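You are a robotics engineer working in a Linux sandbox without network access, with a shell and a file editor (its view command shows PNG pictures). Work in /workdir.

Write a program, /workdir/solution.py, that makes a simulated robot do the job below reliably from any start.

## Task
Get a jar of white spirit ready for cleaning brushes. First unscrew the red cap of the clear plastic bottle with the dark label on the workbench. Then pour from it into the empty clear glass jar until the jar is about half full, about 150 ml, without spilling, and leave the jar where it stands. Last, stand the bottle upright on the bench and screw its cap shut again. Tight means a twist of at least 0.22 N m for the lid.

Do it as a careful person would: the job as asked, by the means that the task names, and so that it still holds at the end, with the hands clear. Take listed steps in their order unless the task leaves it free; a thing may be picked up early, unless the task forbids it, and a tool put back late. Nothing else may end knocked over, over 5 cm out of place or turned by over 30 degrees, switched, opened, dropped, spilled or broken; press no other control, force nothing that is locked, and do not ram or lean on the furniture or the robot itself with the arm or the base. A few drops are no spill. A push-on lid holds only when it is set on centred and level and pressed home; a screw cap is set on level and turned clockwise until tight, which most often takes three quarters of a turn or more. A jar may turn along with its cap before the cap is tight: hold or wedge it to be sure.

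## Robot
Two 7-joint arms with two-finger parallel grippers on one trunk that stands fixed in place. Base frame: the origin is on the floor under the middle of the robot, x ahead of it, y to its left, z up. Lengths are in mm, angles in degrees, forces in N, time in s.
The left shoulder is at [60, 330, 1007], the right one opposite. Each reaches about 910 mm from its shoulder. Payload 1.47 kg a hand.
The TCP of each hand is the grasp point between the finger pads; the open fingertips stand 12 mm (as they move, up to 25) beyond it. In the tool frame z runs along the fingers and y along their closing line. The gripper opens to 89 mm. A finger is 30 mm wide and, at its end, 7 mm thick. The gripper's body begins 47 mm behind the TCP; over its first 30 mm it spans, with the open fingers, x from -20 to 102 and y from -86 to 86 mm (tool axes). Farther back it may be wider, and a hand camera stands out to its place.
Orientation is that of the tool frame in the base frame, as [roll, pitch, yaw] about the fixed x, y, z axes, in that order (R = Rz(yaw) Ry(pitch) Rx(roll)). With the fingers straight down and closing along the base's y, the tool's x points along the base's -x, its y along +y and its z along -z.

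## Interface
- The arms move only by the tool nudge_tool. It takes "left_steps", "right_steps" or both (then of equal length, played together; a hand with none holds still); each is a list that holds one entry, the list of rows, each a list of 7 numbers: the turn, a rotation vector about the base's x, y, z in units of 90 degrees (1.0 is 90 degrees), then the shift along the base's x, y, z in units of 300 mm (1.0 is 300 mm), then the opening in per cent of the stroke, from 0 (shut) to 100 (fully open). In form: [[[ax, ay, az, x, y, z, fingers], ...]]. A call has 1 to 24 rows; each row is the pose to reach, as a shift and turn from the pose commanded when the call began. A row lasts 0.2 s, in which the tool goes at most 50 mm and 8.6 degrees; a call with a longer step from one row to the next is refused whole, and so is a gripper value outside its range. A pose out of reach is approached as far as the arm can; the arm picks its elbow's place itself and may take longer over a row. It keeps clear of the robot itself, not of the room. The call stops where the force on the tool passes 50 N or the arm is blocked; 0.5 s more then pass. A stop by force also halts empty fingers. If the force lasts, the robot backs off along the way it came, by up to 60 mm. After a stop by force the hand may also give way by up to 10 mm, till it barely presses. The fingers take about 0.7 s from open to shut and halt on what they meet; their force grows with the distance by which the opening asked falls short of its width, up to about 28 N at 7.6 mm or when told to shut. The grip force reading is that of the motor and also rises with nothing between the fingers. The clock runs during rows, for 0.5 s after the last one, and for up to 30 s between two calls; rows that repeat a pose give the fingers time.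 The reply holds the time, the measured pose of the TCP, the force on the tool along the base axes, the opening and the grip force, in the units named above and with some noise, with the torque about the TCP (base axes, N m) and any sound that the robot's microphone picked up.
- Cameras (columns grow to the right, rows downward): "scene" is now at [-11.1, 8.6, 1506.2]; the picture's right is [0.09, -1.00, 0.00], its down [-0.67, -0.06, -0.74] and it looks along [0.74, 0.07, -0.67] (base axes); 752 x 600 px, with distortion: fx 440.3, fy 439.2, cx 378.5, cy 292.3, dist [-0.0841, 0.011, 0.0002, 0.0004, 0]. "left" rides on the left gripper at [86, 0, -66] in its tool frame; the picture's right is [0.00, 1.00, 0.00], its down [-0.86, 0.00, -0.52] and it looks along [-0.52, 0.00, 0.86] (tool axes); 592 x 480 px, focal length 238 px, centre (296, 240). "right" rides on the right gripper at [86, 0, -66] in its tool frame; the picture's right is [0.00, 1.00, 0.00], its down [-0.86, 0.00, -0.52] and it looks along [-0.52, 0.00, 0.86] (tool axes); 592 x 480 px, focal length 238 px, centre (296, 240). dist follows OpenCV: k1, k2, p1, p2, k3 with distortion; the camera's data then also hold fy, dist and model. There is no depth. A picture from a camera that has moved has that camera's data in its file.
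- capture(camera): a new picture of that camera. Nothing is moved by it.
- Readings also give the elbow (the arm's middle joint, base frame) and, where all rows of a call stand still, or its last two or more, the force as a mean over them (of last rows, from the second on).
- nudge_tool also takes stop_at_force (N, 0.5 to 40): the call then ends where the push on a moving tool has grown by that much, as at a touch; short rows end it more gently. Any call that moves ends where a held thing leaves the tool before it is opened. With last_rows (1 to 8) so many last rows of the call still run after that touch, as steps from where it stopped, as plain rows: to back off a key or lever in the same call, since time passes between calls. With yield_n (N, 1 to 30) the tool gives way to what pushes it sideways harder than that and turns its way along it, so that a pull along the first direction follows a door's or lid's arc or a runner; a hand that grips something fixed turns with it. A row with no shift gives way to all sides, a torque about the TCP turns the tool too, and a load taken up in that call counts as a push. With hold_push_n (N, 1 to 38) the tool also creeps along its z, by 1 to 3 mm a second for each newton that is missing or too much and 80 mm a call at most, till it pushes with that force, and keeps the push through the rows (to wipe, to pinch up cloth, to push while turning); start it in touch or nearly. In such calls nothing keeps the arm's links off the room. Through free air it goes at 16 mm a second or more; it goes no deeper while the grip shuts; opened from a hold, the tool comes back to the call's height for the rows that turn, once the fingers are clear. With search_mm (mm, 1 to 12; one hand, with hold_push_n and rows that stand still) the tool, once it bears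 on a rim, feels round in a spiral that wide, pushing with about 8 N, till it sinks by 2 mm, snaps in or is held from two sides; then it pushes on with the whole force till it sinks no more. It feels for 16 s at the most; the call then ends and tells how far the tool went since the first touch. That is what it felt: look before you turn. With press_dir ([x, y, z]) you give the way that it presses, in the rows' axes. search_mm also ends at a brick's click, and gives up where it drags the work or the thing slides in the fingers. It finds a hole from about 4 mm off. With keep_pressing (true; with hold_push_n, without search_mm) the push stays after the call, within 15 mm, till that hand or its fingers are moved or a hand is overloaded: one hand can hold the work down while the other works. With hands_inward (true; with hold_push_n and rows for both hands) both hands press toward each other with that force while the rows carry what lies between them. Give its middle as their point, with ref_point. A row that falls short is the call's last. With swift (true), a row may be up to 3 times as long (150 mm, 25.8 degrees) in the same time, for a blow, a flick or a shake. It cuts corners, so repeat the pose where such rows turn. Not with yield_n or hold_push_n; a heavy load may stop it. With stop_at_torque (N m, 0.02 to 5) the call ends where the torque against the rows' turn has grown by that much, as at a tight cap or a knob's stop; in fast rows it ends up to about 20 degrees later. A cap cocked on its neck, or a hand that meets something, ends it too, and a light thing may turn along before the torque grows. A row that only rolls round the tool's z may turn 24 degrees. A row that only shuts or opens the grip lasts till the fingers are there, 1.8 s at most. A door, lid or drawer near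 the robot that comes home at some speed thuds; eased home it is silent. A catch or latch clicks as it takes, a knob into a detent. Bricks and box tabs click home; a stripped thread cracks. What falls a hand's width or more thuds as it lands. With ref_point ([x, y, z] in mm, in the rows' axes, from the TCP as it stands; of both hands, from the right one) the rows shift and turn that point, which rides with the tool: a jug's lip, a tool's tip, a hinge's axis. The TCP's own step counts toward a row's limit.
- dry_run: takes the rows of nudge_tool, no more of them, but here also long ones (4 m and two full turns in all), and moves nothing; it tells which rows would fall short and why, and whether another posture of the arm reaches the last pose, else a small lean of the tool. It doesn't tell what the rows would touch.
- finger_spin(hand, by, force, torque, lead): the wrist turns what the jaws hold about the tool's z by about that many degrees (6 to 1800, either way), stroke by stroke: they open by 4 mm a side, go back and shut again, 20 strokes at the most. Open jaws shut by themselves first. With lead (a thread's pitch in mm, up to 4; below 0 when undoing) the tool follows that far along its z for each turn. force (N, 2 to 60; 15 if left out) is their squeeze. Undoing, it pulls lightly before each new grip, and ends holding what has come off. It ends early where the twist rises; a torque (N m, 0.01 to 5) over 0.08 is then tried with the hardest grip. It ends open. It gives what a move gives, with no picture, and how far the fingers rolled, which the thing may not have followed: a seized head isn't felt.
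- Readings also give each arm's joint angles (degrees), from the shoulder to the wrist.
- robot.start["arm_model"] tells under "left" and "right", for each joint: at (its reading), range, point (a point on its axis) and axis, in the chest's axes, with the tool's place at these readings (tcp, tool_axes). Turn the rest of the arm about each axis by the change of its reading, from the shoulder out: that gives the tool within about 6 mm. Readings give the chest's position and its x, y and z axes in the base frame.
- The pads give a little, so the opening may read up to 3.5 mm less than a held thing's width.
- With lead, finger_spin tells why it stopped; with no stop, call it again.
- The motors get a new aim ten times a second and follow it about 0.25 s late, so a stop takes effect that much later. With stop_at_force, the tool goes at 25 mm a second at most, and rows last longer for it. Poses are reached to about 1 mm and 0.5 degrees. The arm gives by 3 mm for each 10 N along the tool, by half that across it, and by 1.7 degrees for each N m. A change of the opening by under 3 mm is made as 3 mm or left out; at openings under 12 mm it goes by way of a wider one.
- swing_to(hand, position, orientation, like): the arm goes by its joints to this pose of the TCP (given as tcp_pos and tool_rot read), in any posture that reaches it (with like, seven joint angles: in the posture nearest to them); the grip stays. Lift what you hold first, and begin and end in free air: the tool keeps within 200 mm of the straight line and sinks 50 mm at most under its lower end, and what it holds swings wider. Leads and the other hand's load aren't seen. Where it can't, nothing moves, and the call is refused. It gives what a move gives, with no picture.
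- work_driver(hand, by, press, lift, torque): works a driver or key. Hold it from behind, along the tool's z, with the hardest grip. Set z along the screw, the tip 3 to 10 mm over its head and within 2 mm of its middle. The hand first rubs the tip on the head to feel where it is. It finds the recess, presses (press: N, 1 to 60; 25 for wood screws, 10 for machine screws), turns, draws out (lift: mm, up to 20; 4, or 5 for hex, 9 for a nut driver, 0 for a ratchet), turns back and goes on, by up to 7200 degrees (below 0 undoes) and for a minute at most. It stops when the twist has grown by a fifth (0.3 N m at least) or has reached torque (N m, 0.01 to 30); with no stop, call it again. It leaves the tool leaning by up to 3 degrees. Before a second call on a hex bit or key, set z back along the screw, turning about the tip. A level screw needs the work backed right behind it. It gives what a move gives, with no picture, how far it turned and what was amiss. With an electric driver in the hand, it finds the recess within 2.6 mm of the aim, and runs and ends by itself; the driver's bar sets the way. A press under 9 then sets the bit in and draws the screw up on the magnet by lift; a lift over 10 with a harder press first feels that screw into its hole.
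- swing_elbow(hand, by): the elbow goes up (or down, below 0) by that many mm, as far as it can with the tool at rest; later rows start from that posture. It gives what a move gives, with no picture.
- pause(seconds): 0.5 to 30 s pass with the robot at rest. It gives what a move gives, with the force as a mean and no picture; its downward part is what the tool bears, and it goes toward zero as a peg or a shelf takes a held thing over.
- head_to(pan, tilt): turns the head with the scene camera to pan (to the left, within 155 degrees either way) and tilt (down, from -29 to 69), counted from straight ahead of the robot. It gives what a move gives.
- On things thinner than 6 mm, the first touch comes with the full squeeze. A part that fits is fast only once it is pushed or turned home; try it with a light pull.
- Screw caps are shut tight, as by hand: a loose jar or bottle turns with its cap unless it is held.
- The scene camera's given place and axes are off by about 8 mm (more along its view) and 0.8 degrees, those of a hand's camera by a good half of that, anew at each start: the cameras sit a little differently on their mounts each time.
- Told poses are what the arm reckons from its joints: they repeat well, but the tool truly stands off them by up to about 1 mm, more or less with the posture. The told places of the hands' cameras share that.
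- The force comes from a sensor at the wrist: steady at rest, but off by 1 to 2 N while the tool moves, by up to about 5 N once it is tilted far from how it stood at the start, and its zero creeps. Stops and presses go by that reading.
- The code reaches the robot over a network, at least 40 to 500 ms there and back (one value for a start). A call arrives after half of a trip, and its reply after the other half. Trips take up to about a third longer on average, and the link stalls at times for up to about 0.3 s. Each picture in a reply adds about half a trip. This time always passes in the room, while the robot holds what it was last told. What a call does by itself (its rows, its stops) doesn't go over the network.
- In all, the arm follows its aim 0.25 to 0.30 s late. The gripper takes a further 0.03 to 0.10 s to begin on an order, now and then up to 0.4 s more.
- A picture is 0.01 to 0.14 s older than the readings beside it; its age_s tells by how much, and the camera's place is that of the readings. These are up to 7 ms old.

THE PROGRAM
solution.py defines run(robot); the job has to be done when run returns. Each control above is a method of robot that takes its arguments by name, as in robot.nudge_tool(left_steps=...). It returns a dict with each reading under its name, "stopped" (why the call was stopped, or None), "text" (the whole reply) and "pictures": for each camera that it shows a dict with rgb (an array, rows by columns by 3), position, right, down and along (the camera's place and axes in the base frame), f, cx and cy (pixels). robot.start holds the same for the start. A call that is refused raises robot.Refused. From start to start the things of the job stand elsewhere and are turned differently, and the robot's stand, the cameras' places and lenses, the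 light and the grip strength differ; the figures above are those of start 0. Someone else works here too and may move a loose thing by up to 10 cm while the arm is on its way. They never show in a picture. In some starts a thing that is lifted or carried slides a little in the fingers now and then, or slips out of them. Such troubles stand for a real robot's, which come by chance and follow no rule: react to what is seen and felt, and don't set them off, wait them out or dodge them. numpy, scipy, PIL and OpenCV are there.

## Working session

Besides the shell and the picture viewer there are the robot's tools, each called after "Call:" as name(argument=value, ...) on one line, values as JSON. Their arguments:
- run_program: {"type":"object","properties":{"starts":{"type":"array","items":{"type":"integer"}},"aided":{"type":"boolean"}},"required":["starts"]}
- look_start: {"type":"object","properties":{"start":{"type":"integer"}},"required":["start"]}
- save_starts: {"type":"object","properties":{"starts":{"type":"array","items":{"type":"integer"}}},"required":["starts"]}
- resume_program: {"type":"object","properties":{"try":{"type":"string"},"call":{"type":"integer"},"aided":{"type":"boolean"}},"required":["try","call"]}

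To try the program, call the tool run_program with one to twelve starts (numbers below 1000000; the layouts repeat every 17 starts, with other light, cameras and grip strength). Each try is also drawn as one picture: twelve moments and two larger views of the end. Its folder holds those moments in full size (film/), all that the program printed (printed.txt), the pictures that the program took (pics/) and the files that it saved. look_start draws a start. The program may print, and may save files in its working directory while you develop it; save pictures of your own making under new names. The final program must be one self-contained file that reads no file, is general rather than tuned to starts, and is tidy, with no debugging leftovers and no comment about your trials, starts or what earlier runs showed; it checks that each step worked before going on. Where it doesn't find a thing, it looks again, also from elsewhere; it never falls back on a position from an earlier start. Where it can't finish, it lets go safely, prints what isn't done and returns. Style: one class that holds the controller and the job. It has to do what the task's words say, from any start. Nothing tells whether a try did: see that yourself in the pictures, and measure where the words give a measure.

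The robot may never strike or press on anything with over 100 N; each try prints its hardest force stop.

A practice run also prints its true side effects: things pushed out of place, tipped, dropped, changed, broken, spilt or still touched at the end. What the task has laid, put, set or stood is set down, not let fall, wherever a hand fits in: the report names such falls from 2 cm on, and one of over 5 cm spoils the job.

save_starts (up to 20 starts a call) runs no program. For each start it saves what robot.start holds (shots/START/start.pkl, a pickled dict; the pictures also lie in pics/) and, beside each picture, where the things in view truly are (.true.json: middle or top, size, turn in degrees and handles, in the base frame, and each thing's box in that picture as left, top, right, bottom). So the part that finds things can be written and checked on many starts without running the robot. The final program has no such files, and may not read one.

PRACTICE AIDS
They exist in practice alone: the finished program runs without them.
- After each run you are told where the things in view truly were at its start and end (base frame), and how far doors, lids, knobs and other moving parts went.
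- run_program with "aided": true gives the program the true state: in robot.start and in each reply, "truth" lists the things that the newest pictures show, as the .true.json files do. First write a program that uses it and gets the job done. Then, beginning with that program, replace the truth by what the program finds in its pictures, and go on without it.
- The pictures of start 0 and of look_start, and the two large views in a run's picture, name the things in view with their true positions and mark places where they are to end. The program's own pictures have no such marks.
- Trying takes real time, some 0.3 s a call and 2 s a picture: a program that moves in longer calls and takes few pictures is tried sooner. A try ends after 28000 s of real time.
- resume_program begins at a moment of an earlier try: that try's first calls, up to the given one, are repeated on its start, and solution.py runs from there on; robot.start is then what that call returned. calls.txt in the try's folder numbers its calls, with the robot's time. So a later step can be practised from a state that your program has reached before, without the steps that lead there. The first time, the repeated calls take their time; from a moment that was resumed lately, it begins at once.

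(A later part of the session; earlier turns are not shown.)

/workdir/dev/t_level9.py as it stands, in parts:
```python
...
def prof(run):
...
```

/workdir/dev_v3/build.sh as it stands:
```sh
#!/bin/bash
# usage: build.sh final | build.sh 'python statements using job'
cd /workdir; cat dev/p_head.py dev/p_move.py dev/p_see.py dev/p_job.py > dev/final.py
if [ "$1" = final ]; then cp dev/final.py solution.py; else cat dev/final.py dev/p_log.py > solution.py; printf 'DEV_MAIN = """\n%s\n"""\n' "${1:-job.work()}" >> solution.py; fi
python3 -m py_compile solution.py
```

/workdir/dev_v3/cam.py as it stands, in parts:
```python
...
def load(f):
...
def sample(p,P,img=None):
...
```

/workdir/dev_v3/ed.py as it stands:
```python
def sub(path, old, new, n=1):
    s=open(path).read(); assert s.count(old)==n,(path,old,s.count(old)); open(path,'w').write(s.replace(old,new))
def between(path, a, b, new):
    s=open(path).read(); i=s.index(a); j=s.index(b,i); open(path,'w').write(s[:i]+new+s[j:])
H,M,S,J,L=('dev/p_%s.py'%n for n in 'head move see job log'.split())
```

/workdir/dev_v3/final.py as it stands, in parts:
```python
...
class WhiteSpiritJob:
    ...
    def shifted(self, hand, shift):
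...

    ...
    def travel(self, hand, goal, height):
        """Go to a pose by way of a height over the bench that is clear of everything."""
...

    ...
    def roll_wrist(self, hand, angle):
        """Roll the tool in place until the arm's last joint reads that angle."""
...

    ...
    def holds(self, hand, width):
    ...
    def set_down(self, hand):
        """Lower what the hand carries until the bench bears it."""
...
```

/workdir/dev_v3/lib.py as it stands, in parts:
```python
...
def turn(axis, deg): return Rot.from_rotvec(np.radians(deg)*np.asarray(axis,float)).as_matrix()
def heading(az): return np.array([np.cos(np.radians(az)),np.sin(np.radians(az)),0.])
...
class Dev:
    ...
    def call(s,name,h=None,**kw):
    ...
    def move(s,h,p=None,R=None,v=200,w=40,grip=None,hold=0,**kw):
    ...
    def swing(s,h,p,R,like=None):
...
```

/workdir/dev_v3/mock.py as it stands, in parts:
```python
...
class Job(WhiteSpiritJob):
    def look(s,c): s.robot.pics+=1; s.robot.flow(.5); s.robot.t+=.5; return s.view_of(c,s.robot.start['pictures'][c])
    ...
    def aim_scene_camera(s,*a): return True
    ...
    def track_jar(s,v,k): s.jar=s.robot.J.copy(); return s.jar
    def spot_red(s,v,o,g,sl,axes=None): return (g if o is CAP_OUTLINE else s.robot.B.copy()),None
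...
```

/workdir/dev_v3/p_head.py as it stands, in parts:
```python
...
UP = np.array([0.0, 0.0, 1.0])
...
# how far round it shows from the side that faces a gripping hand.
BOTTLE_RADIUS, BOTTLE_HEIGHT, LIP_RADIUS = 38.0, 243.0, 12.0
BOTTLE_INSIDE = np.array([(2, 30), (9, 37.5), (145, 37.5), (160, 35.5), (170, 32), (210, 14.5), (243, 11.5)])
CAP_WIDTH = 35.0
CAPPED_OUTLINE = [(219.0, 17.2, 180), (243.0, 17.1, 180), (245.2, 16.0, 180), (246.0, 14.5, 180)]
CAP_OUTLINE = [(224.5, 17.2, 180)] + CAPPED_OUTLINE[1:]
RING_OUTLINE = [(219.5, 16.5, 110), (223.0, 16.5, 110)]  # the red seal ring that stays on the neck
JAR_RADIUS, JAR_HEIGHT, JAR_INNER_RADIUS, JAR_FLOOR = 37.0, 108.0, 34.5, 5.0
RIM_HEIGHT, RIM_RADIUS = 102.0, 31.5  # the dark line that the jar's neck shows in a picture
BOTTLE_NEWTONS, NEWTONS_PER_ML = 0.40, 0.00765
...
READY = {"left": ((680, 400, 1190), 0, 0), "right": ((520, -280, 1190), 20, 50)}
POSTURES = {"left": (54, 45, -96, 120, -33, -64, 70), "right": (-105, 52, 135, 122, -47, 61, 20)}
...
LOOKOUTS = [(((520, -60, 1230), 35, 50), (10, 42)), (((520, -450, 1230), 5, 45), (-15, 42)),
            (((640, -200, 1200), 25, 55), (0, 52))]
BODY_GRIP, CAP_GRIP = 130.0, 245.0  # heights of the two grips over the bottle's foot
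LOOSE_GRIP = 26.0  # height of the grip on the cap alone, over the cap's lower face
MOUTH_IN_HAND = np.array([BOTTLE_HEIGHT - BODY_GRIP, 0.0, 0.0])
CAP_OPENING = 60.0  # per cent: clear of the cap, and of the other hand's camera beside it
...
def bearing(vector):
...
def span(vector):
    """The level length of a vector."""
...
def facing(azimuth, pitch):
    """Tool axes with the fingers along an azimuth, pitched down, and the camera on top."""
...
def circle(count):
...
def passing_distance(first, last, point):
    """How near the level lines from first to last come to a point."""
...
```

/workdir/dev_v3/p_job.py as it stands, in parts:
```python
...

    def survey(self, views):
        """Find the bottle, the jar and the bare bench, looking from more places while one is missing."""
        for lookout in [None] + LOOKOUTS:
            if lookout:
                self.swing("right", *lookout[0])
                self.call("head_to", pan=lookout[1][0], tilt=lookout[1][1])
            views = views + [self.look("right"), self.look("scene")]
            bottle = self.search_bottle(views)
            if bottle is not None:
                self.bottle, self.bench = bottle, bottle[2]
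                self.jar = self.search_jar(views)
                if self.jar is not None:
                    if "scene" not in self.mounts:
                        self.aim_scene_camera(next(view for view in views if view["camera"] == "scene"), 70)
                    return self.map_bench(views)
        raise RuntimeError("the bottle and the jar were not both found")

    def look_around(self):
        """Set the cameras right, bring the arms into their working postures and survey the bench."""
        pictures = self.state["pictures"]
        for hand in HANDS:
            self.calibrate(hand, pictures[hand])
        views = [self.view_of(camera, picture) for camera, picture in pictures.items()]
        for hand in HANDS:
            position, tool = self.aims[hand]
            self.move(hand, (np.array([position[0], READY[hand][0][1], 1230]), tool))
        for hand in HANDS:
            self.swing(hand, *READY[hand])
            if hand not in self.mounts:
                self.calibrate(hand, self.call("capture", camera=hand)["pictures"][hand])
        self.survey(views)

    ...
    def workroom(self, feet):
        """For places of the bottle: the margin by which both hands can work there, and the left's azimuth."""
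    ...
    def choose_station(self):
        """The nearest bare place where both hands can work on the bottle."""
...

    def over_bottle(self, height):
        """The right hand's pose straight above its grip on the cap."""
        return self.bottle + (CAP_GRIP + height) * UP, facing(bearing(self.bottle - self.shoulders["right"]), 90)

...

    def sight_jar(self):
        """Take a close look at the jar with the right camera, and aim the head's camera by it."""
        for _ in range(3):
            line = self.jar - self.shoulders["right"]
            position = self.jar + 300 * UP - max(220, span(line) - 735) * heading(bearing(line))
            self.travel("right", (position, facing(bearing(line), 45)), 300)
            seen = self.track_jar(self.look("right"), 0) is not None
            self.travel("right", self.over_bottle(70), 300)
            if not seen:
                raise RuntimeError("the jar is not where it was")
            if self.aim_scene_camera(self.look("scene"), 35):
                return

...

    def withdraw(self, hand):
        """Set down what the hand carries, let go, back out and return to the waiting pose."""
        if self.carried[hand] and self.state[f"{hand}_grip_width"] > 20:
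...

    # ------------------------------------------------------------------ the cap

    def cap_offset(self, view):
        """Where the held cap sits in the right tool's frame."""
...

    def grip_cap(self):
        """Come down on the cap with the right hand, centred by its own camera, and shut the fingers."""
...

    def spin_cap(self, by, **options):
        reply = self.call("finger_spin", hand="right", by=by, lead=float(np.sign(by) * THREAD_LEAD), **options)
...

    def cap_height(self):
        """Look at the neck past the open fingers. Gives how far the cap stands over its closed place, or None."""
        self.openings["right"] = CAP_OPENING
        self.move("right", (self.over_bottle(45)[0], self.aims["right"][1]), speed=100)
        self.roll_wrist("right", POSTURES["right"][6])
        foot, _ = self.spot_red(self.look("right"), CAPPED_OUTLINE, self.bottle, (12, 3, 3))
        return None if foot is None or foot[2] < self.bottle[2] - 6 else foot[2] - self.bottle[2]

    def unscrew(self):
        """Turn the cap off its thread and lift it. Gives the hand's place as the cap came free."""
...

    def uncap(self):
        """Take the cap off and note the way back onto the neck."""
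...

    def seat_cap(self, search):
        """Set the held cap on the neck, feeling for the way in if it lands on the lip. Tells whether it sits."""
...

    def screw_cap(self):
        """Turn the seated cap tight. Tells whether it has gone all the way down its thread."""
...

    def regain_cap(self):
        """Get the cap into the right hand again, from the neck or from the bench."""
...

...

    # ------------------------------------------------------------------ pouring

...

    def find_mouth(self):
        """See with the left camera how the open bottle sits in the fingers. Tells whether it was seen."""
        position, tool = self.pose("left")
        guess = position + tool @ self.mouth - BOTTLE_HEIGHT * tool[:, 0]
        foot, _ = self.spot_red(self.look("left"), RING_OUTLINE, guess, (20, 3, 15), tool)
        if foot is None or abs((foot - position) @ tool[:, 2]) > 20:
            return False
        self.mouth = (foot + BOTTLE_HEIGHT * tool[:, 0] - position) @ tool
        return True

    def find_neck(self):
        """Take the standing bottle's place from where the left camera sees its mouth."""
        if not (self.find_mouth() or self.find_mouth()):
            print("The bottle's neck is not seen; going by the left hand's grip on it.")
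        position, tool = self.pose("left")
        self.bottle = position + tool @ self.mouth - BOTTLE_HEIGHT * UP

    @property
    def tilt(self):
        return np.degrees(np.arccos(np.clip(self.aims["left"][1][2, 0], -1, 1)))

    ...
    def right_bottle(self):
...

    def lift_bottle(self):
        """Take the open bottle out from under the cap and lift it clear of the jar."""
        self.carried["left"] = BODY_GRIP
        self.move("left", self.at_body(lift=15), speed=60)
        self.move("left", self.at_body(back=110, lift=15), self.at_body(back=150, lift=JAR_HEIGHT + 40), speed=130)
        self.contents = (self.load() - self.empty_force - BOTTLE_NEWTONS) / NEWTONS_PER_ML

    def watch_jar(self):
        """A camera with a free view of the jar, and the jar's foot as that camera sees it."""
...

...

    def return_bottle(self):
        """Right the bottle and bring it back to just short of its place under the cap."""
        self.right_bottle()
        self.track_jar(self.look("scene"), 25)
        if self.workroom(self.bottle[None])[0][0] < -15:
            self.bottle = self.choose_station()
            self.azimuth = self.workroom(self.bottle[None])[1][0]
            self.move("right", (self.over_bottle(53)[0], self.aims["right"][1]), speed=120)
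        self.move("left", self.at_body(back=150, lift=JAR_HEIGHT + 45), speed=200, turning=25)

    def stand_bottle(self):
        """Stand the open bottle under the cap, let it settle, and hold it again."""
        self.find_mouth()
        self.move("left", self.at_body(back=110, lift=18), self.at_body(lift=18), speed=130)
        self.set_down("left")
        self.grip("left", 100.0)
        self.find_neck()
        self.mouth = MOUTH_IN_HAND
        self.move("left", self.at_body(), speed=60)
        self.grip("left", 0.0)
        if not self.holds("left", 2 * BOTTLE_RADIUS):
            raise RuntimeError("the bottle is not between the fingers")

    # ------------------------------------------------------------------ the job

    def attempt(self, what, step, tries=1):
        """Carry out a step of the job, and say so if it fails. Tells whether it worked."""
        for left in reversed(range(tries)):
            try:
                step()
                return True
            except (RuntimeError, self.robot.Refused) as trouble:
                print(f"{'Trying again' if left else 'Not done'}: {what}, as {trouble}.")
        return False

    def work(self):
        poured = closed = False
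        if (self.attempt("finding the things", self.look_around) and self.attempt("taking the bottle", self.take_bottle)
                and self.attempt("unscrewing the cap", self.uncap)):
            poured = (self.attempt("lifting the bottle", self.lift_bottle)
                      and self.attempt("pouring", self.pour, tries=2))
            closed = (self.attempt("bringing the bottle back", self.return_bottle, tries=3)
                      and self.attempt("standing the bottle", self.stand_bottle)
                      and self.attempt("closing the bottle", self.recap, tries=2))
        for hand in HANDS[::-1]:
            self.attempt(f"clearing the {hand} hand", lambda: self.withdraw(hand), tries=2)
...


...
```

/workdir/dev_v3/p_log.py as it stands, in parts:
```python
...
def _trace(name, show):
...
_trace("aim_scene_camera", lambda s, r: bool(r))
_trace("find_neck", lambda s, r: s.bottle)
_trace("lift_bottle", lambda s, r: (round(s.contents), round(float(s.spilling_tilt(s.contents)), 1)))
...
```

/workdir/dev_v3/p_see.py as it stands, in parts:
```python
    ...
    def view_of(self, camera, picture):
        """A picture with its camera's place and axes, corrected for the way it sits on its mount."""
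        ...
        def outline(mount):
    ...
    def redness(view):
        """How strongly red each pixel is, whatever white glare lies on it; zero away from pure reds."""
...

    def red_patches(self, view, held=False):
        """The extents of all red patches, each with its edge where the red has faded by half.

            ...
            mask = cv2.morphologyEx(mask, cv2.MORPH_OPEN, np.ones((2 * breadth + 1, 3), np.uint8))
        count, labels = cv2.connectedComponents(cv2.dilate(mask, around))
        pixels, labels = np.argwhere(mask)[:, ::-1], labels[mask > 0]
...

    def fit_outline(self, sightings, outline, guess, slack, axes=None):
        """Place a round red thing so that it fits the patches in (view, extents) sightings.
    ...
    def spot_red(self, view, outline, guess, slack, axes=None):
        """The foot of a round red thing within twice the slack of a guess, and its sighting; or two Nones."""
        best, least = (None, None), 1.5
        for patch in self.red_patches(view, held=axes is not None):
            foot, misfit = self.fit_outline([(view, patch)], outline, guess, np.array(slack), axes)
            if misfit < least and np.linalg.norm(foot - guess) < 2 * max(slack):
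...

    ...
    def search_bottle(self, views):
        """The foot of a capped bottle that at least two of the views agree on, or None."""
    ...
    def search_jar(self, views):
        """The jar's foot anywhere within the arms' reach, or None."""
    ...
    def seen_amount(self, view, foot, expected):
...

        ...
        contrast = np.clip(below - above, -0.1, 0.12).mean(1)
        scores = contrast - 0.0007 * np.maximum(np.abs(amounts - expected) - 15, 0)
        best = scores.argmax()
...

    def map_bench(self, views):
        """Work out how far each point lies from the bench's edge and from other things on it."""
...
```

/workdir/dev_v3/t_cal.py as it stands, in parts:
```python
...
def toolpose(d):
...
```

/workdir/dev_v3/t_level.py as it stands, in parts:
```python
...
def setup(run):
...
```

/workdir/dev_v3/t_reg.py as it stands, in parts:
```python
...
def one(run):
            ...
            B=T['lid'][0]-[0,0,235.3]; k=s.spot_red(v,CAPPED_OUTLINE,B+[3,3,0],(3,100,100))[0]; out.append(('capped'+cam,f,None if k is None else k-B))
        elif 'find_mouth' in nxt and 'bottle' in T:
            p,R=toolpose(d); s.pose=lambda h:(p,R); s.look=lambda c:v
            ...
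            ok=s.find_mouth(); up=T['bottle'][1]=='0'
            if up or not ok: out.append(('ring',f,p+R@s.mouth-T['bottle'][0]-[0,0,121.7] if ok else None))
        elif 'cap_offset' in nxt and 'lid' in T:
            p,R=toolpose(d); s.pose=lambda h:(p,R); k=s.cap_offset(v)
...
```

View /tmp/a.png

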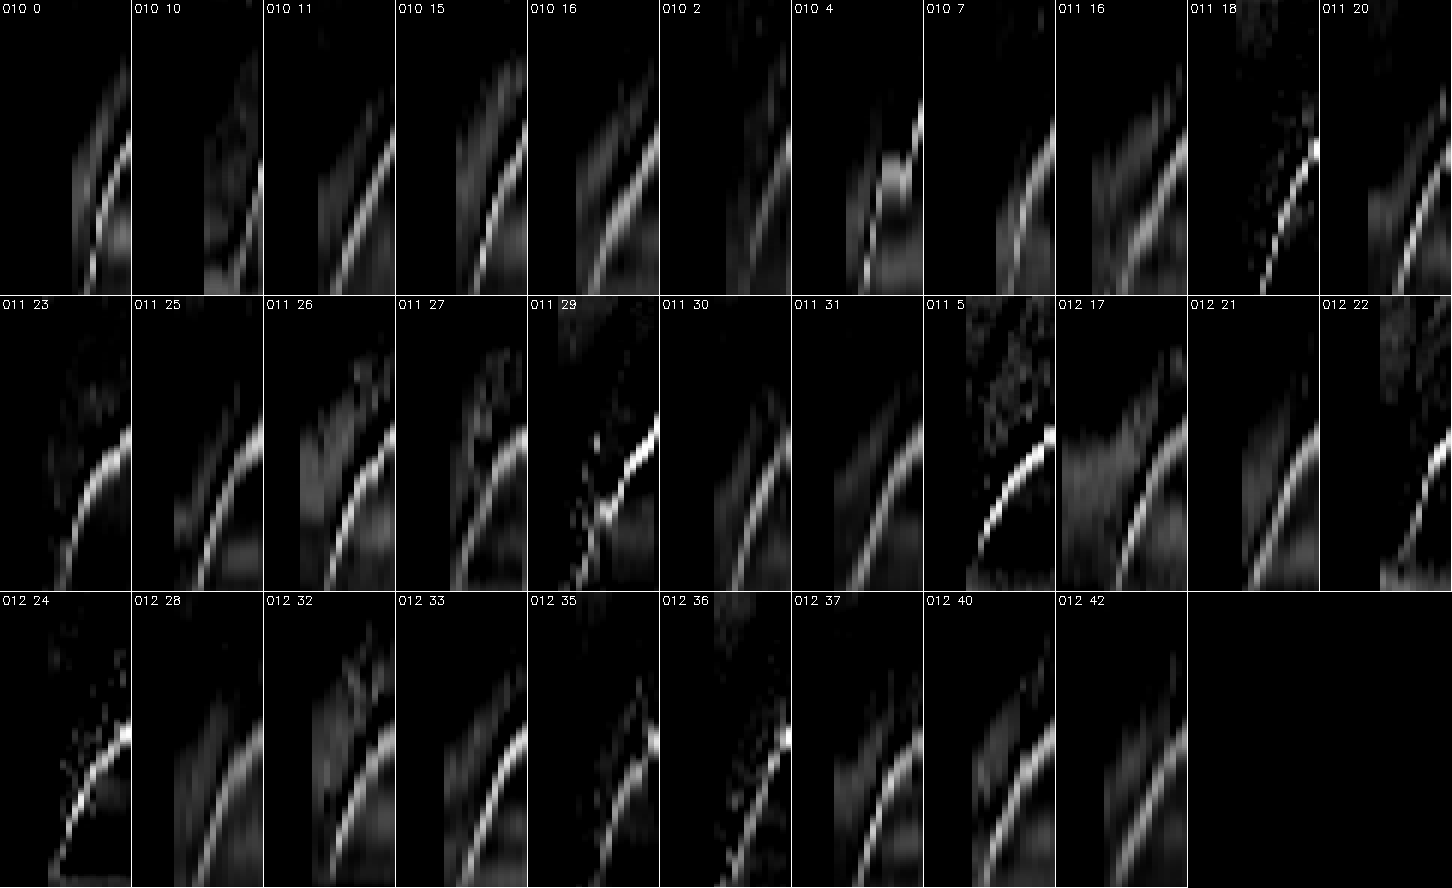

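```bash
cd /workdir && cat > /tmp/r.py <<'E'
import pickle,numpy as np
from scipy.ndimage import median_filter, uniform_filter1d
D=pickle.load(open('/tmp/prof.pkl','rb')); levels=np.arange(8,82,.5); A=(levels-5)*np.pi*34.5**2/1000
def replay(P,pen,lo,thr,ridge):
    am=[0,0];o=[]
    for c in P:
        e=am[-1]+.9*max(am[-1]-am[-3 if len(am)>2 else 0],0)/2
        r=c-(np.maximum(median_filter(c,ridge,mode='nearest'),0) if ridge else 0)
        s=r-pen*np.maximum(np.abs(A-e)-15,0); s[levels<lo]=-1; b=s.argmax()
        if s[b]<thr: am.append(e); o.append('-' if e==0 else f'({e:.0f})')
        else:
            w=np.maximum(c-.6*c[b],0)*(np.abs(levels-levels[b])<4); am.append(np.average(A,weights=w)); o.append(f'{am[-1]:.0f}')
    return ' '.join(o)
for k,P in D.items():
    a,b=replay(P,.0007,8,.04,0),replay(P,.0003,12,.03,41)
    if a!=b: print(k[5:],a);print(' '*len(k[5:]),b)
E
python3 /tmp/r.py
```

```text
010_start0 - - 16 38 76 95 110 127 141 150
           - - - 38 76 95 110 127 141 150
010_start10 18 20 19 17 (17) 30 46 74 95 120
            - - - - - - - - - -
010_start11 - - 16 20 44 56 73 84 99 111 127 139 153
            - - - - 44 56 73 84 99 111 127 139 153
010_start15 - - - 23 47 72 90 106 120 126 141 158
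            - - - - 47 72 90 106 120 126 141 158
010_start16 - - 18 27 50 68 78 88 93 105 115 133 142 152
            - - - - - 68 78 88 93 105 115 133 142 152
010_start7 - - 21 54 85 107 122 129 141 154
           - - - - - - - - - -
011_start16 - - - - - 22 48 59 69 74 84 103 117 128 142 147
            - - - - - - - - 69 75 (108) 104 117 128 142 147
011_start18 - - - - 19 36 58 79 90 108 121 129 145 147
            - - - - - 36 58 79 90 108 121 129 145 147
011_start20 - - - - 15 24 46 62 82 98 111 121 137 140
            - - - - - - 46 62 82 98 111 121 137 140
011_start23 - - - - - 65 85 99 111 118 128 132 134 148 153
            - - - - 42 65 85 99 111 118 128 132 134 148 153
011_start25 - - - - 24 47 67 85 98 110 129 134 141 147 153
            - - - - - 47 67 85 98 110 129 134 141 147 153
011_start26 - - - - 17 34 56 73 85 105 114 122 124 136 151 154
            - - - - - 34 56 73 85 105 114 122 124 136 151 154
011_start27 - 19 44 61 74 86 98 121 131 135 141 150 151
            - - - 61 (89) (129) 98 121 131 135 141 150 151
011_start29 - - - 22 34 58 82 87 83 91 106 124 131 138 144 151 164
            - - - - 34 58 149 87 83 91 106 124 131 138 144 151 164
011_start30 - - - 17 37 62 81 96 109 119 134 144 145
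            - - - - - - 81 96 109 119 134 (145) 145
011_start31 - - - 19 28 42 63 78 94 111 123 128 139 146 152
            - - - - 28 42 63 78 94 111 123 128 139 146 152
011_start5 - - - 70 82 89 102 112 118 124 132 138 141 155 156
           - - 56 70 82 89 102 112 118 124 132 138 141 155 156
012_start17 - - - - - - - - - 21 43 62 77 88 108 121 131 140 146 152 158
            - - - - - - - - - - 43 62 77 88 108 121 131 140 146 152 158
012_start22 20 18 17 14 15 16 83 107 127 136 142 152
            - - - - - - 83 107 127 136 142 152
012_start28 - - - - 24 43 62 84 98 114 120 124 134 145 149
            - - - - - 43 62 84 98 (114) 120 124 134 145 149
012_start33 - - - 23 34 54 68 84 100 116 128 138 145 150
            - - - - 34 54 68 84 100 116 128 138 145 150
012_start35 - - - - - 56 81 94 106 116 117 127 148 147
            - - - - - 56 81 94 106 116 117 (122) 148 147
012_start36 - 13 (19) 29 40 64 72 90 102 126 130 148 151
            - - - 29 40 64 72 90 102 126 130 148 151
012_start37 - - - - 22 44 63 80 101 109 119 126 131 145 145
            - - - - - 44 63 80 101 109 119 126 131 145 145
012_start40 - - 23 47 61 72 86 101 118 119 130 137 146 151
            - - - 47 61 72 86 101 118 119 130 137 146 151
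012_start42 - - - 38 50 62 74 87 104 112 130 133 144 148
            - - - - 50 62 74 87 104 112 130 133 144 148
```

```bash
cd /workdir && sed -i 's/a,b=replay.*/a,b=replay(P,.0007,8,.04,0),replay(P,.0005,13,.04,0)/; s/if a!=b:/if [x for x in a.split() if x.strip("()-") and float(x.strip("()"))>33]!=[x for x in b.split() if x.strip("()-") and float(x.strip("()"))>33]:/' /tmp/r.py && python3 /tmp/r.py
```

```text
010_start10 18 20 19 17 (17) 30 46 74 95 120
            - - - - - - - - - 120
011_start16 - - - - - 22 48 59 69 74 84 103 117 128 142 147
            - - - - - 26 50 59 69 74 84 103 117 128 142 147
011_start23 - - - - - 65 85 99 111 118 128 132 134 148 153
            - - - - 42 65 85 99 111 118 128 132 134 148 153
011_start30 - - - 17 37 62 81 96 109 119 134 144 145
            - - - - 36 62 81 96 109 119 134 144 145
011_start5 - - - 70 82 89 102 112 118 124 132 138 141 155 156
           - - 56 70 82 89 102 112 118 124 132 138 141 155 156
012_start42 - - - 38 50 62 74 87 104 112 130 133 144 148
            - - - 39 50 62 74 87 104 112 130 133 144 148
```

```bash
cd /workdir && sed -i 's/replay(P,.0005,13,.04,0)/replay(P,.0005,8,.04,0)/' /tmp/r.py && python3 /tmp/r.py; cat dev/mont.py | head -30; ls runs/012_start17/pics | tail -8; tail -5 runs/012_start17/calls.txt
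```

```text
011_start23 - - - - - 65 85 99 111 118 128 132 134 148 153
            - - - - 42 65 85 99 111 118 128 132 134 148 153
011_start5 - - - 70 82 89 102 112 118 124 132 138 141 155 156
           - - 56 70 82 89 102 112 118 124 132 138 141 155 156
012_start42 - - - 38 50 62 74 87 104 112 130 133 144 148
            - - 25 39 50 62 74 87 104 112 130 133 144 148
import sys,glob
from PIL import Image, ImageDraw
def mont(files,out='/tmp/a.png',cols=3,scale=1.0,crop=None):
    ims=[Image.open(f).convert('RGB') for f in files]
    if crop: ims=[i.crop(crop) for i in ims]
    w=int(min(i.width for i in ims)*scale); h=int(min(i.height for i in ims)*scale)
    M=Image.new('RGB',(w*cols,h*((len(ims)+cols-1)//cols)))
    for k,(i,f) in enumerate(zip(ims,files)):
        i=i.resize((w,h),Image.LANCZOS); ImageDraw.Draw(i).text((3,3),f.split('/')[-1],fill=(0,255,255)); M.paste(i,(w*(k%cols),h*(k//cols)))
    M.save(out)
if __name__=='__main__':
    import argparse
    a=argparse.ArgumentParser(); a.add_argument('f',nargs='+'); a.add_argument('-o',default='/tmp/a.png'); a.add_argument('-c',type=int,default=3); a.add_argument('-s',type=float,default=1); a.add_argument('-k')
    a=a.parse_args(); mont(a.f,a.o,a.c,a.s,tuple(map(int,a.k.split(','))) if a.k else None)
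111_scene.json
111_scene.png
113_left.json
113_left.png
118_left.json
118_left.png
119_left.json
119_left.png
115 181.7 s nudge_tool
116 184.4 s nudge_tool
117 186.1 s nudge_tool
118 187.5 s nudge_tool
119 192.3 s nudge_tool
```

```bash
cd /workdir && python3 - <<'E'
import sys; sys.path.insert(0,'dev')
from ed import *
# ---- head
sub(H,'''RING_OUTLINE = [(219.5, 16.5, 110), (223.0, 16.5, 110)]  # the red seal ring that stays on the neck
''','''LOOSE_OUTLINE = [(0.5, 17.0, 180), (21.0, 17.0, 180)]  # the cap by itself, either way up
RING_OUTLINE = [(219.5, 16.5, 110), (223.0, 16.5, 110)]  # the red seal ring that stays on the neck
''')
sub(H,"BOTTLE_RADIUS, BOTTLE_HEIGHT, LIP_RADIUS = 38.0, 243.0, 12.0","BOTTLE_RADIUS, BOTTLE_HEIGHT, LIP_RADIUS, RING_HEIGHT = 38.0, 243.0, 12.0, 221.0")
# ---- see
sub(S,"scores = contrast - 0.0007 *","scores = contrast - 0.0005 *")
between(S,"    def red_patches(","        count, labels",'''    def red_patches(self, view, thinnest=0.0):
        """The extents of all red patches, each with its edge where the red has faded by half.

        Slivers under so many pixels high, such as show through the bottle's neck, are left out.
        """
        red, around = self.redness(view), np.ones((5, 5), np.uint8)
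        mask = (red > np.maximum(0.5 * cv2.dilate(red, around), 10)).astype(np.uint8)
        if thinnest:
            mask = cv2.morphologyEx(mask, cv2.MORPH_OPEN, np.ones((min(int(thinnest) | 1, 13), 3), np.uint8))
''')
sub(S,'''        best, least = (None, None), 1.5
        for patch in self.red_patches(view, held=axes is not None):
''','''        best, least, thinnest = (None, None), 1.5, 0.0
        if axes is not None:
            distance = np.linalg.norm(guess + outline[0][0] * axes[:, 0] - view["position"])
            thinnest = 0.85 * (outline[-1][0] - outline[0][0]) * view["f"] / distance
        for patch in self.red_patches(view, thinnest):
''')
# ---- job
between(J,"    def survey(self","    def look_around",'''    def lookouts(self):
        """Views by the right hand's and the head's cameras: from where they are, then from further places."""
        yield [self.look("right"), self.look("scene")]
        for pose, (pan, tilt) in LOOKOUTS:
            self.swing("right", *pose)
            self.call("head_to", pan=pan, tilt=tilt)
            yield [self.look("right"), self.look("scene")]

    def survey(self, views):
        """Find the bottle, the jar and the bare bench, looking from more places while one is missing."""
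        for more in self.lookouts():
            views = views + more
            bottle = self.search_bottle(views)
            if bottle is not None:
                self.bottle, self.bench = bottle, bottle[2]
                self.jar = self.search_jar(views)
                if self.jar is not None:
                    if "scene" not in self.mounts:
                        self.aim_scene_camera(next(view for view in views if view["camera"] == "scene"), 70)
                    return self.map_bench(views)
        raise RuntimeError("the bottle and the jar were not both found")

''')
between(J,"    def over_bottle(","    def sight_jar",'''    def over_bottle(self, height, pitch=90):
        """The right hand's pose straight above its grip on the cap."""
        return self.bottle + (CAP_GRIP + height) * UP, facing(bearing(self.bottle - self.shoulders["right"]), pitch)

    def at_body(self, back=0.0, lift=0.0):
        """The left hand's level pose that has the bottle's foot at its place, however it sits in the fingers."""
        tool, foot = facing(self.azimuth, 0), self.mouth * (1 - BOTTLE_HEIGHT / np.linalg.norm(self.mouth))
        return self.bottle + lift * UP - back * tool[:, 2] - tool @ foot, tool

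''')
between(J,"    def withdraw(","    # ------------------------------------------------------------------ the cap",'''    def wait_aside(self, hand):
        self.travel(hand, (np.array(READY[hand][0], float), facing(*READY[hand][1:])), 310)

    def withdraw(self, hand):
        """Set down what the hand carries, let go, back out and return to the waiting pose."""
        if self.carried[hand] and self.state[f"{hand}_grip_width"] > 20:
            if self.carried[hand] == BODY_GRIP and self.tilt > 5:
                raise RuntimeError("the bottle would fall over if it were let go")
            if self.carried[hand] == LOOSE_GRIP:
                self.travel(hand, self.at_loose_cap(self.spare_spot() + 15 * UP), 300)
            self.set_down(hand)
        self.carried[hand] = None
        self.grip(hand, max(self.openings[hand], 100.0 if hand == "left" else CAP_OPENING))
        position, tool = self.aims[hand]
        if position[2] < self.bench + 275:
            self.move(hand, (position - 70 * tool[:, 2], tool), speed=150)
        if hand == "right":
            self.roll_wrist(hand, POSTURES[hand][6])
        self.openings[hand] = 100.0
        self.wait_aside(hand)

''')
between(J,"    def grip_cap(","    def spin_cap",'''    def grip_cap(self, height):
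        """Come down on the cap that stands so high over its closed place, and shut the right hand's fingers."""
        self.openings["right"] = CAP_OPENING
        position, tool = self.over_bottle(height + 35)
        self.move("right", (position, tool))
        foot, _ = self.spot_red(self.look("right"), CAPPED_OUTLINE, self.bottle + height * UP, (0.3, 15, 15))
        if foot is None:
            raise RuntimeError("the cap is not seen on the bottle")
        self.move("right", *((foot + (CAP_GRIP + lift) * UP, tool) for lift in (25, 0)), speed=80)
        self.grip("right", 0.0)
        if not self.holds("right", CAP_WIDTH):
            raise RuntimeError("the fingers missed the cap")

''')
sub(J,'''        self.move("right", (self.over_bottle(45)[0], self.aims["right"][1]), speed=100)
        self.roll_wrist("right", POSTURES["right"][6])
        foot, _ = self.spot_red(self.look("right"), CAPPED_OUTLINE, self.bottle, (12, 3, 3))
''','''        self.move("right", (self.over_bottle(55)[0], self.aims["right"][1]), speed=100)
        self.roll_wrist("right", POSTURES["right"][6])
        foot, _ = self.spot_red(self.look("right"), CAPPED_OUTLINE, self.bottle, (15, 3, 3))
''')
between(J,"    def uncap(","    def seat_cap",'''    def uncap(self, height=0.0):
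        """Take the cap off the neck. The first time, note the way back onto it."""
        for _ in range(3):
            self.grip_cap(height)
            seated = self.unscrew()
            if self.cap_way is None:
                self.find_neck()
                self.cap_way = seated - self.bottle, self.aims["right"][1], self.state["right_joint angles"][6]
                offset = self.cap_offset(self.look("right"))
                self.cap_in_hand = np.zeros(3) if offset is None else offset
            height = None if self.holds("right", CAP_WIDTH) else self.cap_height()
            if height is None:
                return
        raise RuntimeError("the cap keeps slipping back onto the neck")

''')
between(J,"    def regain_cap(","    # ------------------------------------------------------------------ pouring",'''    def close_bottle(self):
        """Stand the bottle under the cap and screw the cap tight, starting afresh where it doesn't go home."""
        for search in (4, 6, 8):
            if not self.holds("right", CAP_WIDTH):
                self.regain_cap()
            self.stand_bottle()
            if self.seat_cap(search) and self.screw_cap():
                return
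        raise RuntimeError("the cap does not screw home")

    # ------------------------------------------------------------------ a cap that has slipped

    def spare_spot(self):
        """A bare place for the cap near the right arm, clear of the jar, the bottle and the left arm."""
        clear = np.minimum(passing_distance(self.bottle, self.shoulders["left"], self.spots), span(self.spots - self.jar))
        crowding = np.maximum(190 - clear, 0) + np.maximum(45 - self.room, 0)
        return np.r_[self.spots[(span(self.spots - self.shoulders["right"]) + 100 * crowding).argmin(), :2], self.bench]

    def at_loose_cap(self, foot, back=0.0):
        """The right hand's pose for the cap on the bench: slanted if it lies far, else with its back to a near jar."""
        line = foot - self.shoulders["right"]
        if span(line) > 630:
            tool = facing(bearing(line), 50)
        else:
            tool = facing(bearing(foot - self.jar if span(foot - self.jar) < 160 else line), 90)
        return foot + LOOSE_GRIP * UP - back * tool[:, 2], tool

    def find_cap(self):
        for views in self.lookouts():
            for view in views:
                foot, _ = self.spot_red(view, LOOSE_OUTLINE, self.bottle, (1, 250, 250))
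                if foot is not None:
                    return foot
        raise RuntimeError("the cap is not seen on the bench")

    def pick_cap(self):
        """Take the cap off the bench. Tells whether it has its open side up."""
        foot = self.find_cap()
        self.openings["right"] = CAP_OPENING
        position, tool = self.at_loose_cap(foot, back=150)
        self.travel("right", (position, tool), 200)
        for back in (60, 0):
            view = self.look("right")
            foot, _ = self.spot_red(view, LOOSE_OUTLINE, foot, (2, 55, 55))
            if foot is None:
                raise RuntimeError("the cap is not where it was")
            if self.move("right", (foot + LOOSE_GRIP * UP - back * tool[:, 2], tool), stop_at_force=6):
                raise RuntimeError("something is in the way to the cap")
        self.grip("right", 0.0)
        if not self.holds("right", CAP_WIDTH):
            raise RuntimeError("the fingers missed the cap")
        self.carried["right"] = LOOSE_GRIP
        face = foot + LOOSE_OUTLINE[1][0] * UP + np.array([3, 6, 9, 12])[:, None, None] * circle(16)
        red = self.sample(view, self.redness(view), face)
        print("DEV face", np.percentile(red, [10, 25, 50, 90]))
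        return np.percentile(red, 25) < 0.6 * np.percentile(red, 90)

    def rest_cap(self):
        """Lower the cap onto the bottle's mouth and let go of it."""
        if not self.move("right", self.shifted("right", -50 * UP), speed=12, stop_at_force=3):
            raise RuntimeError("the bottle's mouth was not felt under the cap")
        self.carried["right"] = None
        self.grip("right", CAP_OPENING)

    def turn_cap_over(self):
        """Take the upturned cap off the bottle's mouth from the side, roll it over and put it on the neck."""
        azimuth, grip = self.azimuth + 105, self.bottle + (BOTTLE_HEIGHT + 6) * UP
        aside = grip + 50 * UP - 130 * heading(azimuth)
        first, halfway, last = (facing(azimuth, pitch) @ turn(UP, roll) for pitch, roll in ((20, 180), (0, 90), (-20, 0)))
        self.move("right", (aside + 60 * UP, self.over_bottle(0)[1]), (aside, first))
        self.move("right", (grip - 60 * first[:, 2], first), (grip, first), speed=80)
        self.grip("right", 0.0)
        if not self.holds("right", CAP_WIDTH):
            raise RuntimeError("the fingers missed the cap")
        self.carried["right"] = LOOSE_GRIP
        self.move("right", (grip + 25 * UP, first), (aside, first), (aside, halfway), (aside, last),
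                  (grip + 30 * UP, last), speed=100)
        self.rest_cap()
        self.move("right", self.shifted("right", 60 * UP), (aside + 60 * UP, halfway), speed=100)

    def fetch_cap(self):
        """With the bottle held out of the way, pick the cap off the bench; then put it loosely on the neck."""
        if not self.carried["left"]:
            self.lift_bottle()
        self.right_bottle()
        self.wait_aside("left")
        self.withdraw("right")
        upturned = self.pick_cap()
        pitch = np.degrees(np.arccos(self.aims["right"][1][2, 0]))
        self.travel("right", self.over_bottle(55, pitch), 300)
        if not self.holds("right", CAP_WIDTH):
            raise RuntimeError("the cap has slipped again")
        self.stand_bottle()
        self.move("right", self.over_bottle(55, pitch), self.over_bottle(40, pitch), speed=80)
        self.rest_cap()
        self.move("right", self.over_bottle(80, pitch), speed=100)
        if upturned:
            self.turn_cap_over()

    def regain_cap(self):
        """Get the cap into the right hand again, from the neck or from the bench."""
        for _ in range(4):
            if not self.carried["left"]:
                self.travel("right", self.over_bottle(55), 300)
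                height = self.cap_height()
                if height is not None:
                    self.uncap(height)
                if self.holds("right", CAP_WIDTH):
                    return
            if not self.attempt("fetching the cap", self.fetch_cap):
                self.withdraw("right")
        raise RuntimeError("the cap is lost")

''')
between(J,"    def find_mouth(","    @property",'''    def find_mouth(self):
        """See how the open bottle has slid or turned about its grip in the left hand. Tells whether it was seen."""
        position, tool = self.pose("left")
        ring = self.mouth * (1 - (BOTTLE_HEIGHT - RING_HEIGHT) / np.linalg.norm(self.mouth))
        origin = position - RING_HEIGHT * tool[:, 0]
        foot, _ = self.spot_red(self.look("left"), RING_OUTLINE, origin + tool @ ring, (25, 3, 20), tool)
        if foot is None or abs((foot - origin) @ tool[:, 2]) > 32:
            return False
        ring = (foot - origin) @ tool
        self.mouth = ring * (1 + (BOTTLE_HEIGHT - RING_HEIGHT) / np.linalg.norm(ring))
        return True

    def find_neck(self, reach=10):
        """Take the standing open bottle's place from the ring on its neck. Tells whether it was seen."""
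        foot, _ = self.spot_red(self.look("left"), RING_OUTLINE, self.bottle, (3, reach, reach), self.pose("left")[1])
        if foot is not None:
            self.bottle = foot
        return foot is not None

''')
between(J,"    def lift_bottle(","    def watch_jar",'''    def lift_bottle(self):
        """Take the open bottle out from under the right hand and lift it clear of the jar."""
        self.carried["left"] = BODY_GRIP
        self.move("left", self.shifted("left", 15 * UP), speed=60)
        self.move("left", self.at_body(back=110, lift=15), self.at_body(back=150, lift=JAR_HEIGHT + 40), speed=130)
        self.contents = (self.load() - self.empty_force - BOTTLE_NEWTONS) / NEWTONS_PER_ML

''')
between(J,"    def return_bottle(","    # ------------------------------------------------------------------ the job",'''    def return_bottle(self):
        """Right the bottle, stand it at its place under the right hand and let it settle."""
        self.right_bottle()
        self.track_jar(self.look("scene"), 25)
        if self.workroom(self.bottle[None])[0][0] < -15:
            self.bottle = self.choose_station()
            self.azimuth = self.workroom(self.bottle[None])[1][0]
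            self.move("right", (self.over_bottle(55)[0], self.aims["right"][1]), speed=120)
        self.move("left", self.at_body(back=150, lift=JAR_HEIGHT + 45), speed=200, turning=25)
        self.find_mouth()
        self.move("left", self.at_body(back=110, lift=45), speed=130)
        self.find_mouth()
        self.move("left", self.at_body(back=80, lift=18), self.at_body(lift=18), speed=130)
        self.set_down("left")
        self.grip("left", 100.0)
        self.mouth = MOUTH_IN_HAND

    def hold_bottle(self):
        """Take the standing open bottle by its body again, backing off while its neck is not seen."""
        self.grip("left", 100.0)
        for step in (55, 60, 60):
            self.move("left", self.shifted("left", -step * heading(self.azimuth)), speed=120)
            if self.find_neck(60):
                self.move("left", self.at_body(back=55), speed=120)
                if self.find_neck():
                    self.move("left", self.at_body(), speed=90)
                    self.grip("left", 0.0)
                    break
        if not self.holds("left", 2 * BOTTLE_RADIUS):
            raise RuntimeError("the standing bottle could not be taken again")

    def stand_bottle(self):
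        """Have the open bottle stand on the bench, held by the left hand, with its neck's place known."""
        if self.carried["left"]:
            self.return_bottle()
        if not self.holds("left", 2 * BOTTLE_RADIUS):
            self.hold_bottle()
        self.find_neck()

''')
sub(J,'''            closed = (self.attempt("bringing the bottle back", self.return_bottle, tries=3)
                      and self.attempt("standing the bottle", self.stand_bottle)
                      and self.attempt("closing the bottle", self.recap, tries=2))
''','''            closed = self.attempt("closing the bottle", self.close_bottle, tries=3)
            if self.carried["left"]:
                self.attempt("standing the bottle", self.return_bottle, tries=2)
''')
sub(L,'_trace("find_neck", lambda s, r: s.bottle)','_trace("find_neck", lambda s, r: (bool(r), s.bottle))\n_trace("find_cap", lambda s, r: r)\n_trace("pick_cap", lambda s, r: bool(r))')
E
dev/build.sh && python3 dev/mock.py 2>&1 | grep -c "job is done"; sed -i "s/        elif 'find_mouth' in nxt and 'bottle' in T:/        elif 'find_mouth' in nxt and 'bottle' in T and 'find_neck' not in nxt:/" dev/t_reg.py; python3 - <<'E'
import sys; sys.path.insert(0,'/workdir/dev')
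from ed import *
sub('/workdir/dev/t_reg.py',"        elif 'cap_offset' in nxt","""        elif 'find_neck' in nxt and 'bottle' in T:
            p,R=toolpose(d); s.pose=lambda h:(p,R); s.look=lambda c:v; B=T['bottle'][0]-[0,0,121.7]; s.bottle=p*[1,1,0]+781*UP
            ok=s.find_neck(60); out.append(('neck',f,s.bottle-B if ok else None))
        elif 'cap_offset' in nxt""")
sub('/workdir/dev/t_reg.py',"if up or not ok: out.append(('ring',f,p+R@s.mouth-T['bottle'][0]-[0,0,121.7] if ok else None))","out.append(('ring',f,(p+R@s.mouth*(1-121.7/np.linalg.norm(s.mouth))-T['bottle'][0])@R if ok else None))")
E
cd /workdir; head -12 dev/t_cal.py; python3 dev/t_reg.py 010 011 012
```

```text
17
import sys; sys.path.insert(0,'dev')
from t_see import *
from cam import load
M=np.array([[0,1,0],[-.857,0,-.515],[-.515,0,.857]])
def toolpose(d):
    R=np.array([d['right'],d['down'],d['along']]).T@M; return d['position']-R@[86,0,-66],R
if __name__=='__main__':
  st=pickle.load(open('shots/12/start.pkl','rb'))
  for h in HANDS:
    p=st['pictures'][h]; R=Rotation.from_euler('xyz',st[h+'_tool_rot'],degrees=True).as_matrix(); print(h,((p['position']-st[h+'_tcp_pos'])@R).round(2).tolist(),(np.array([p['right'],p['down'],p['along']])@R).round(3).tolist(),p['f'],p['cx'],p['cy'])
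  for f in ['shots/12/pics/000_left.png']+['runs/003_start12/pics/'+n+'.png' for n in '000_left 004_left 007_left 009_left 012_left 000_right 018_right 020_right 023_right'.split()]:
    d=load(f); s=P(); s.mounts={}; s.pose=lambda h:toolpose(d); s.calibrate('x',d); print(f,[(m[0],Rotation.from_matrix(m[1]).as_rotvec(degrees=True)) for m in s.mounts.values()])
cappedleft 35 [-1.3  1.4  1.2] [1.4 1.4 0.7] [4.6 4.3 2.8] missed []
   worst [('011_start31/031_left', [-5.0, 4.0, 2.0]), ('010_start11/034_left', [-4.0, 4.0, 3.0]), ('010_start3/034_left', [-2.0, 4.0, 1.0]), ('011_start20/032_left', [-3.0, 3.0, 1.0])]
cappedright 227 [1.  0.3 0.8] [1.  1.  0.6] [4.2 2.8 2.2] missed []
   worst [('012_start28/026_right', [4.0, -0.0, 2.0]), ('012_start28/037_right', [4.0, -0.0, 2.0]), ('012_start28/124_right', [4.0, -1.0, 1.0]), ('012_start28/032_right', [4.0, -0.0, 2.0])]
held 65 [1.7 0.2 0.4] [0.9 0.8 0.6] [3.7 2.  1.8] missed []
   worst [('012_start40/110_right', [4.0, 1.0, -1.0]), ('012_start40/051_right', [4.0, 1.0, -1.0]), ('011_start16/097_right', [3.0, -0.0, 0.0]), ('011_start16/034_right', [3.0, -1.0, 1.0])]
neck 96 [-0.5  1.4  0.4] [1.3 1.4 0.7] [3.5 4.8 2.5] missed ['010_start4/054_left', '010_start4/122_left']
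   worst [('010_start11/109_left', [-1.0, 5.0, 1.0]), ('010_start15/107_left', [-3.0, -4.0, 1.0]), ('012_start35/110_left', [3.0, 3.0, 1.0]), ('011_start31/108_left', [-2.0, 4.0, -0.0])]
ring 121 [-0.2 -0.1  0.6] [0.8 0.9 2.7] [ 2.7  3.1 14.8] missed ['010_start4/053_left', '010_start4/121_left', '011_start5/073_left', '012_start17/118_left', '012_start28/063_left']
   worst [('011_start5/122_left', [-0.0, 3.0, -15.0]), ('011_start5/117_left', [1.0, 1.0, 9.0]), ('012_start42/086_left', [2.0, -1.0, 8.0]), ('011_start23/108_left', [1.0, -1.0, 7.0])]
```

```bash
cd /workdir && python3 dev/mont.py runs/012_start28/pics/063_left.png runs/011_start5/pics/073_left.png runs/010_start4/pics/053_left.png runs/012_start17/pics/113_left.png -c 2 -k 100,0,500,260 -s 1.6 && python3 - <<'E'
import sys; sys.path.insert(0,'dev')
from t_reg import *
for run,n,m in (('012_start28','063',(111.5,-2.7,-3)),('011_start5','073',(86.9,1.5,-2.5)),('010_start4','053',(113,0,0))):
    s=setup('runs/'+run); d=load(f'runs/{run}/pics/{n}_left.png'); v=s.view_of('left',d); p,R=toolpose(d)
    g=p+R@m-243*R[:,0]
    for th in (0,5,7,9,11,13):
        print(run,th,[(((lambda f,e:(((f+243*R[:,0]-p)@R).round(0).tolist(),round(e,2)))(*s.fit_outline([(v,q)],RING_OUTLINE,g,np.array((25,3,20)),R)))) for q in s.red_patches(v,th)])
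E
```

```text
012_start28 0 [([113.0, 2.0, -12.0], np.float64(3.05))]
012_start28 5 [([113.0, 2.0, -12.0], np.float64(3.1))]
012_start28 7 [([113.0, 2.0, -11.0], np.float64(2.48)), ([125.0, 71.0, 421.0], np.float64(5.09)), ([109.0, -0.0, 72.0], np.float64(0.34))]
012_start28 9 [([113.0, 1.0, -10.0], np.float64(2.32))]
012_start28 11 [([113.0, 1.0, -9.0], np.float64(2.21))]
012_start28 13 [([113.0, -1.0, -2.0], np.float64(0.43))]
011_start5 0 [([206.0, -120.0, 339.0], np.float64(7.59)), ([86.0, -0.0, -4.0], np.float64(0.52))]
011_start5 5 [([206.0, -120.0, 338.0], np.float64(7.28)), ([86.0, -0.0, -4.0], np.float64(0.6))]
011_start5 7 [([206.0, -120.0, 339.0], np.float64(7.5)), ([86.0, -0.0, -3.0], np.float64(0.57))]
011_start5 9 [([206.0, -120.0, 339.0], np.float64(7.5)), ([86.0, -0.0, -3.0], np.float64(0.57))]
011_start5 11 [([84.0, -1.0, 0.0], np.float64(1.99))]
011_start5 13 [([83.0, -1.0, 1.0], np.float64(2.01))]
010_start4 0 [([155.0, -63.0, 187.0], np.float64(2.82)), ([147.0, 36.0, 156.0], np.float64(2.58)), ([111.0, -2.0, 30.0], np.float64(1.23)), ([100.0, 237.0, 242.0], np.float64(1.68)), ([99.0, 202.0, 251.0], np.float64(1.55))]
010_start4 5 [([167.0, -83.0, 246.0], np.float64(2.93)), ([157.0, 47.0, 203.0], np.float64(2.59)), ([111.0, -2.0, 30.0], np.float64(1.2)), ([100.0, 242.0, 259.0], np.float64(5.39)), ([99.0, 257.0, 253.0], np.float64(8.09))]
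010_start4 7 [([155.0, -69.0, 184.0], np.float64(4.82)), ([167.0, 59.0, 249.0], np.float64(2.82)), ([112.0, -2.0, 32.0], np.float64(1.18))]
010_start4 9 [([182.0, -108.0, 318.0], np.float64(3.24)), ([174.0, 66.0, 280.0], np.float64(2.85)), ([138.0, 4.0, 276.0], np.float64(1.39)), ([160.0, -44.0, 476.0], np.float64(4.01))]
010_start4 11 [([157.0, -75.0, 200.0], np.float64(5.57)), ([180.0, 73.0, 307.0], np.float64(2.92))]
010_start4 13 [([180.0, -109.0, 310.0], np.float64(4.25)), ([188.0, 83.0, 345.0], np.float64(3.2))]
```

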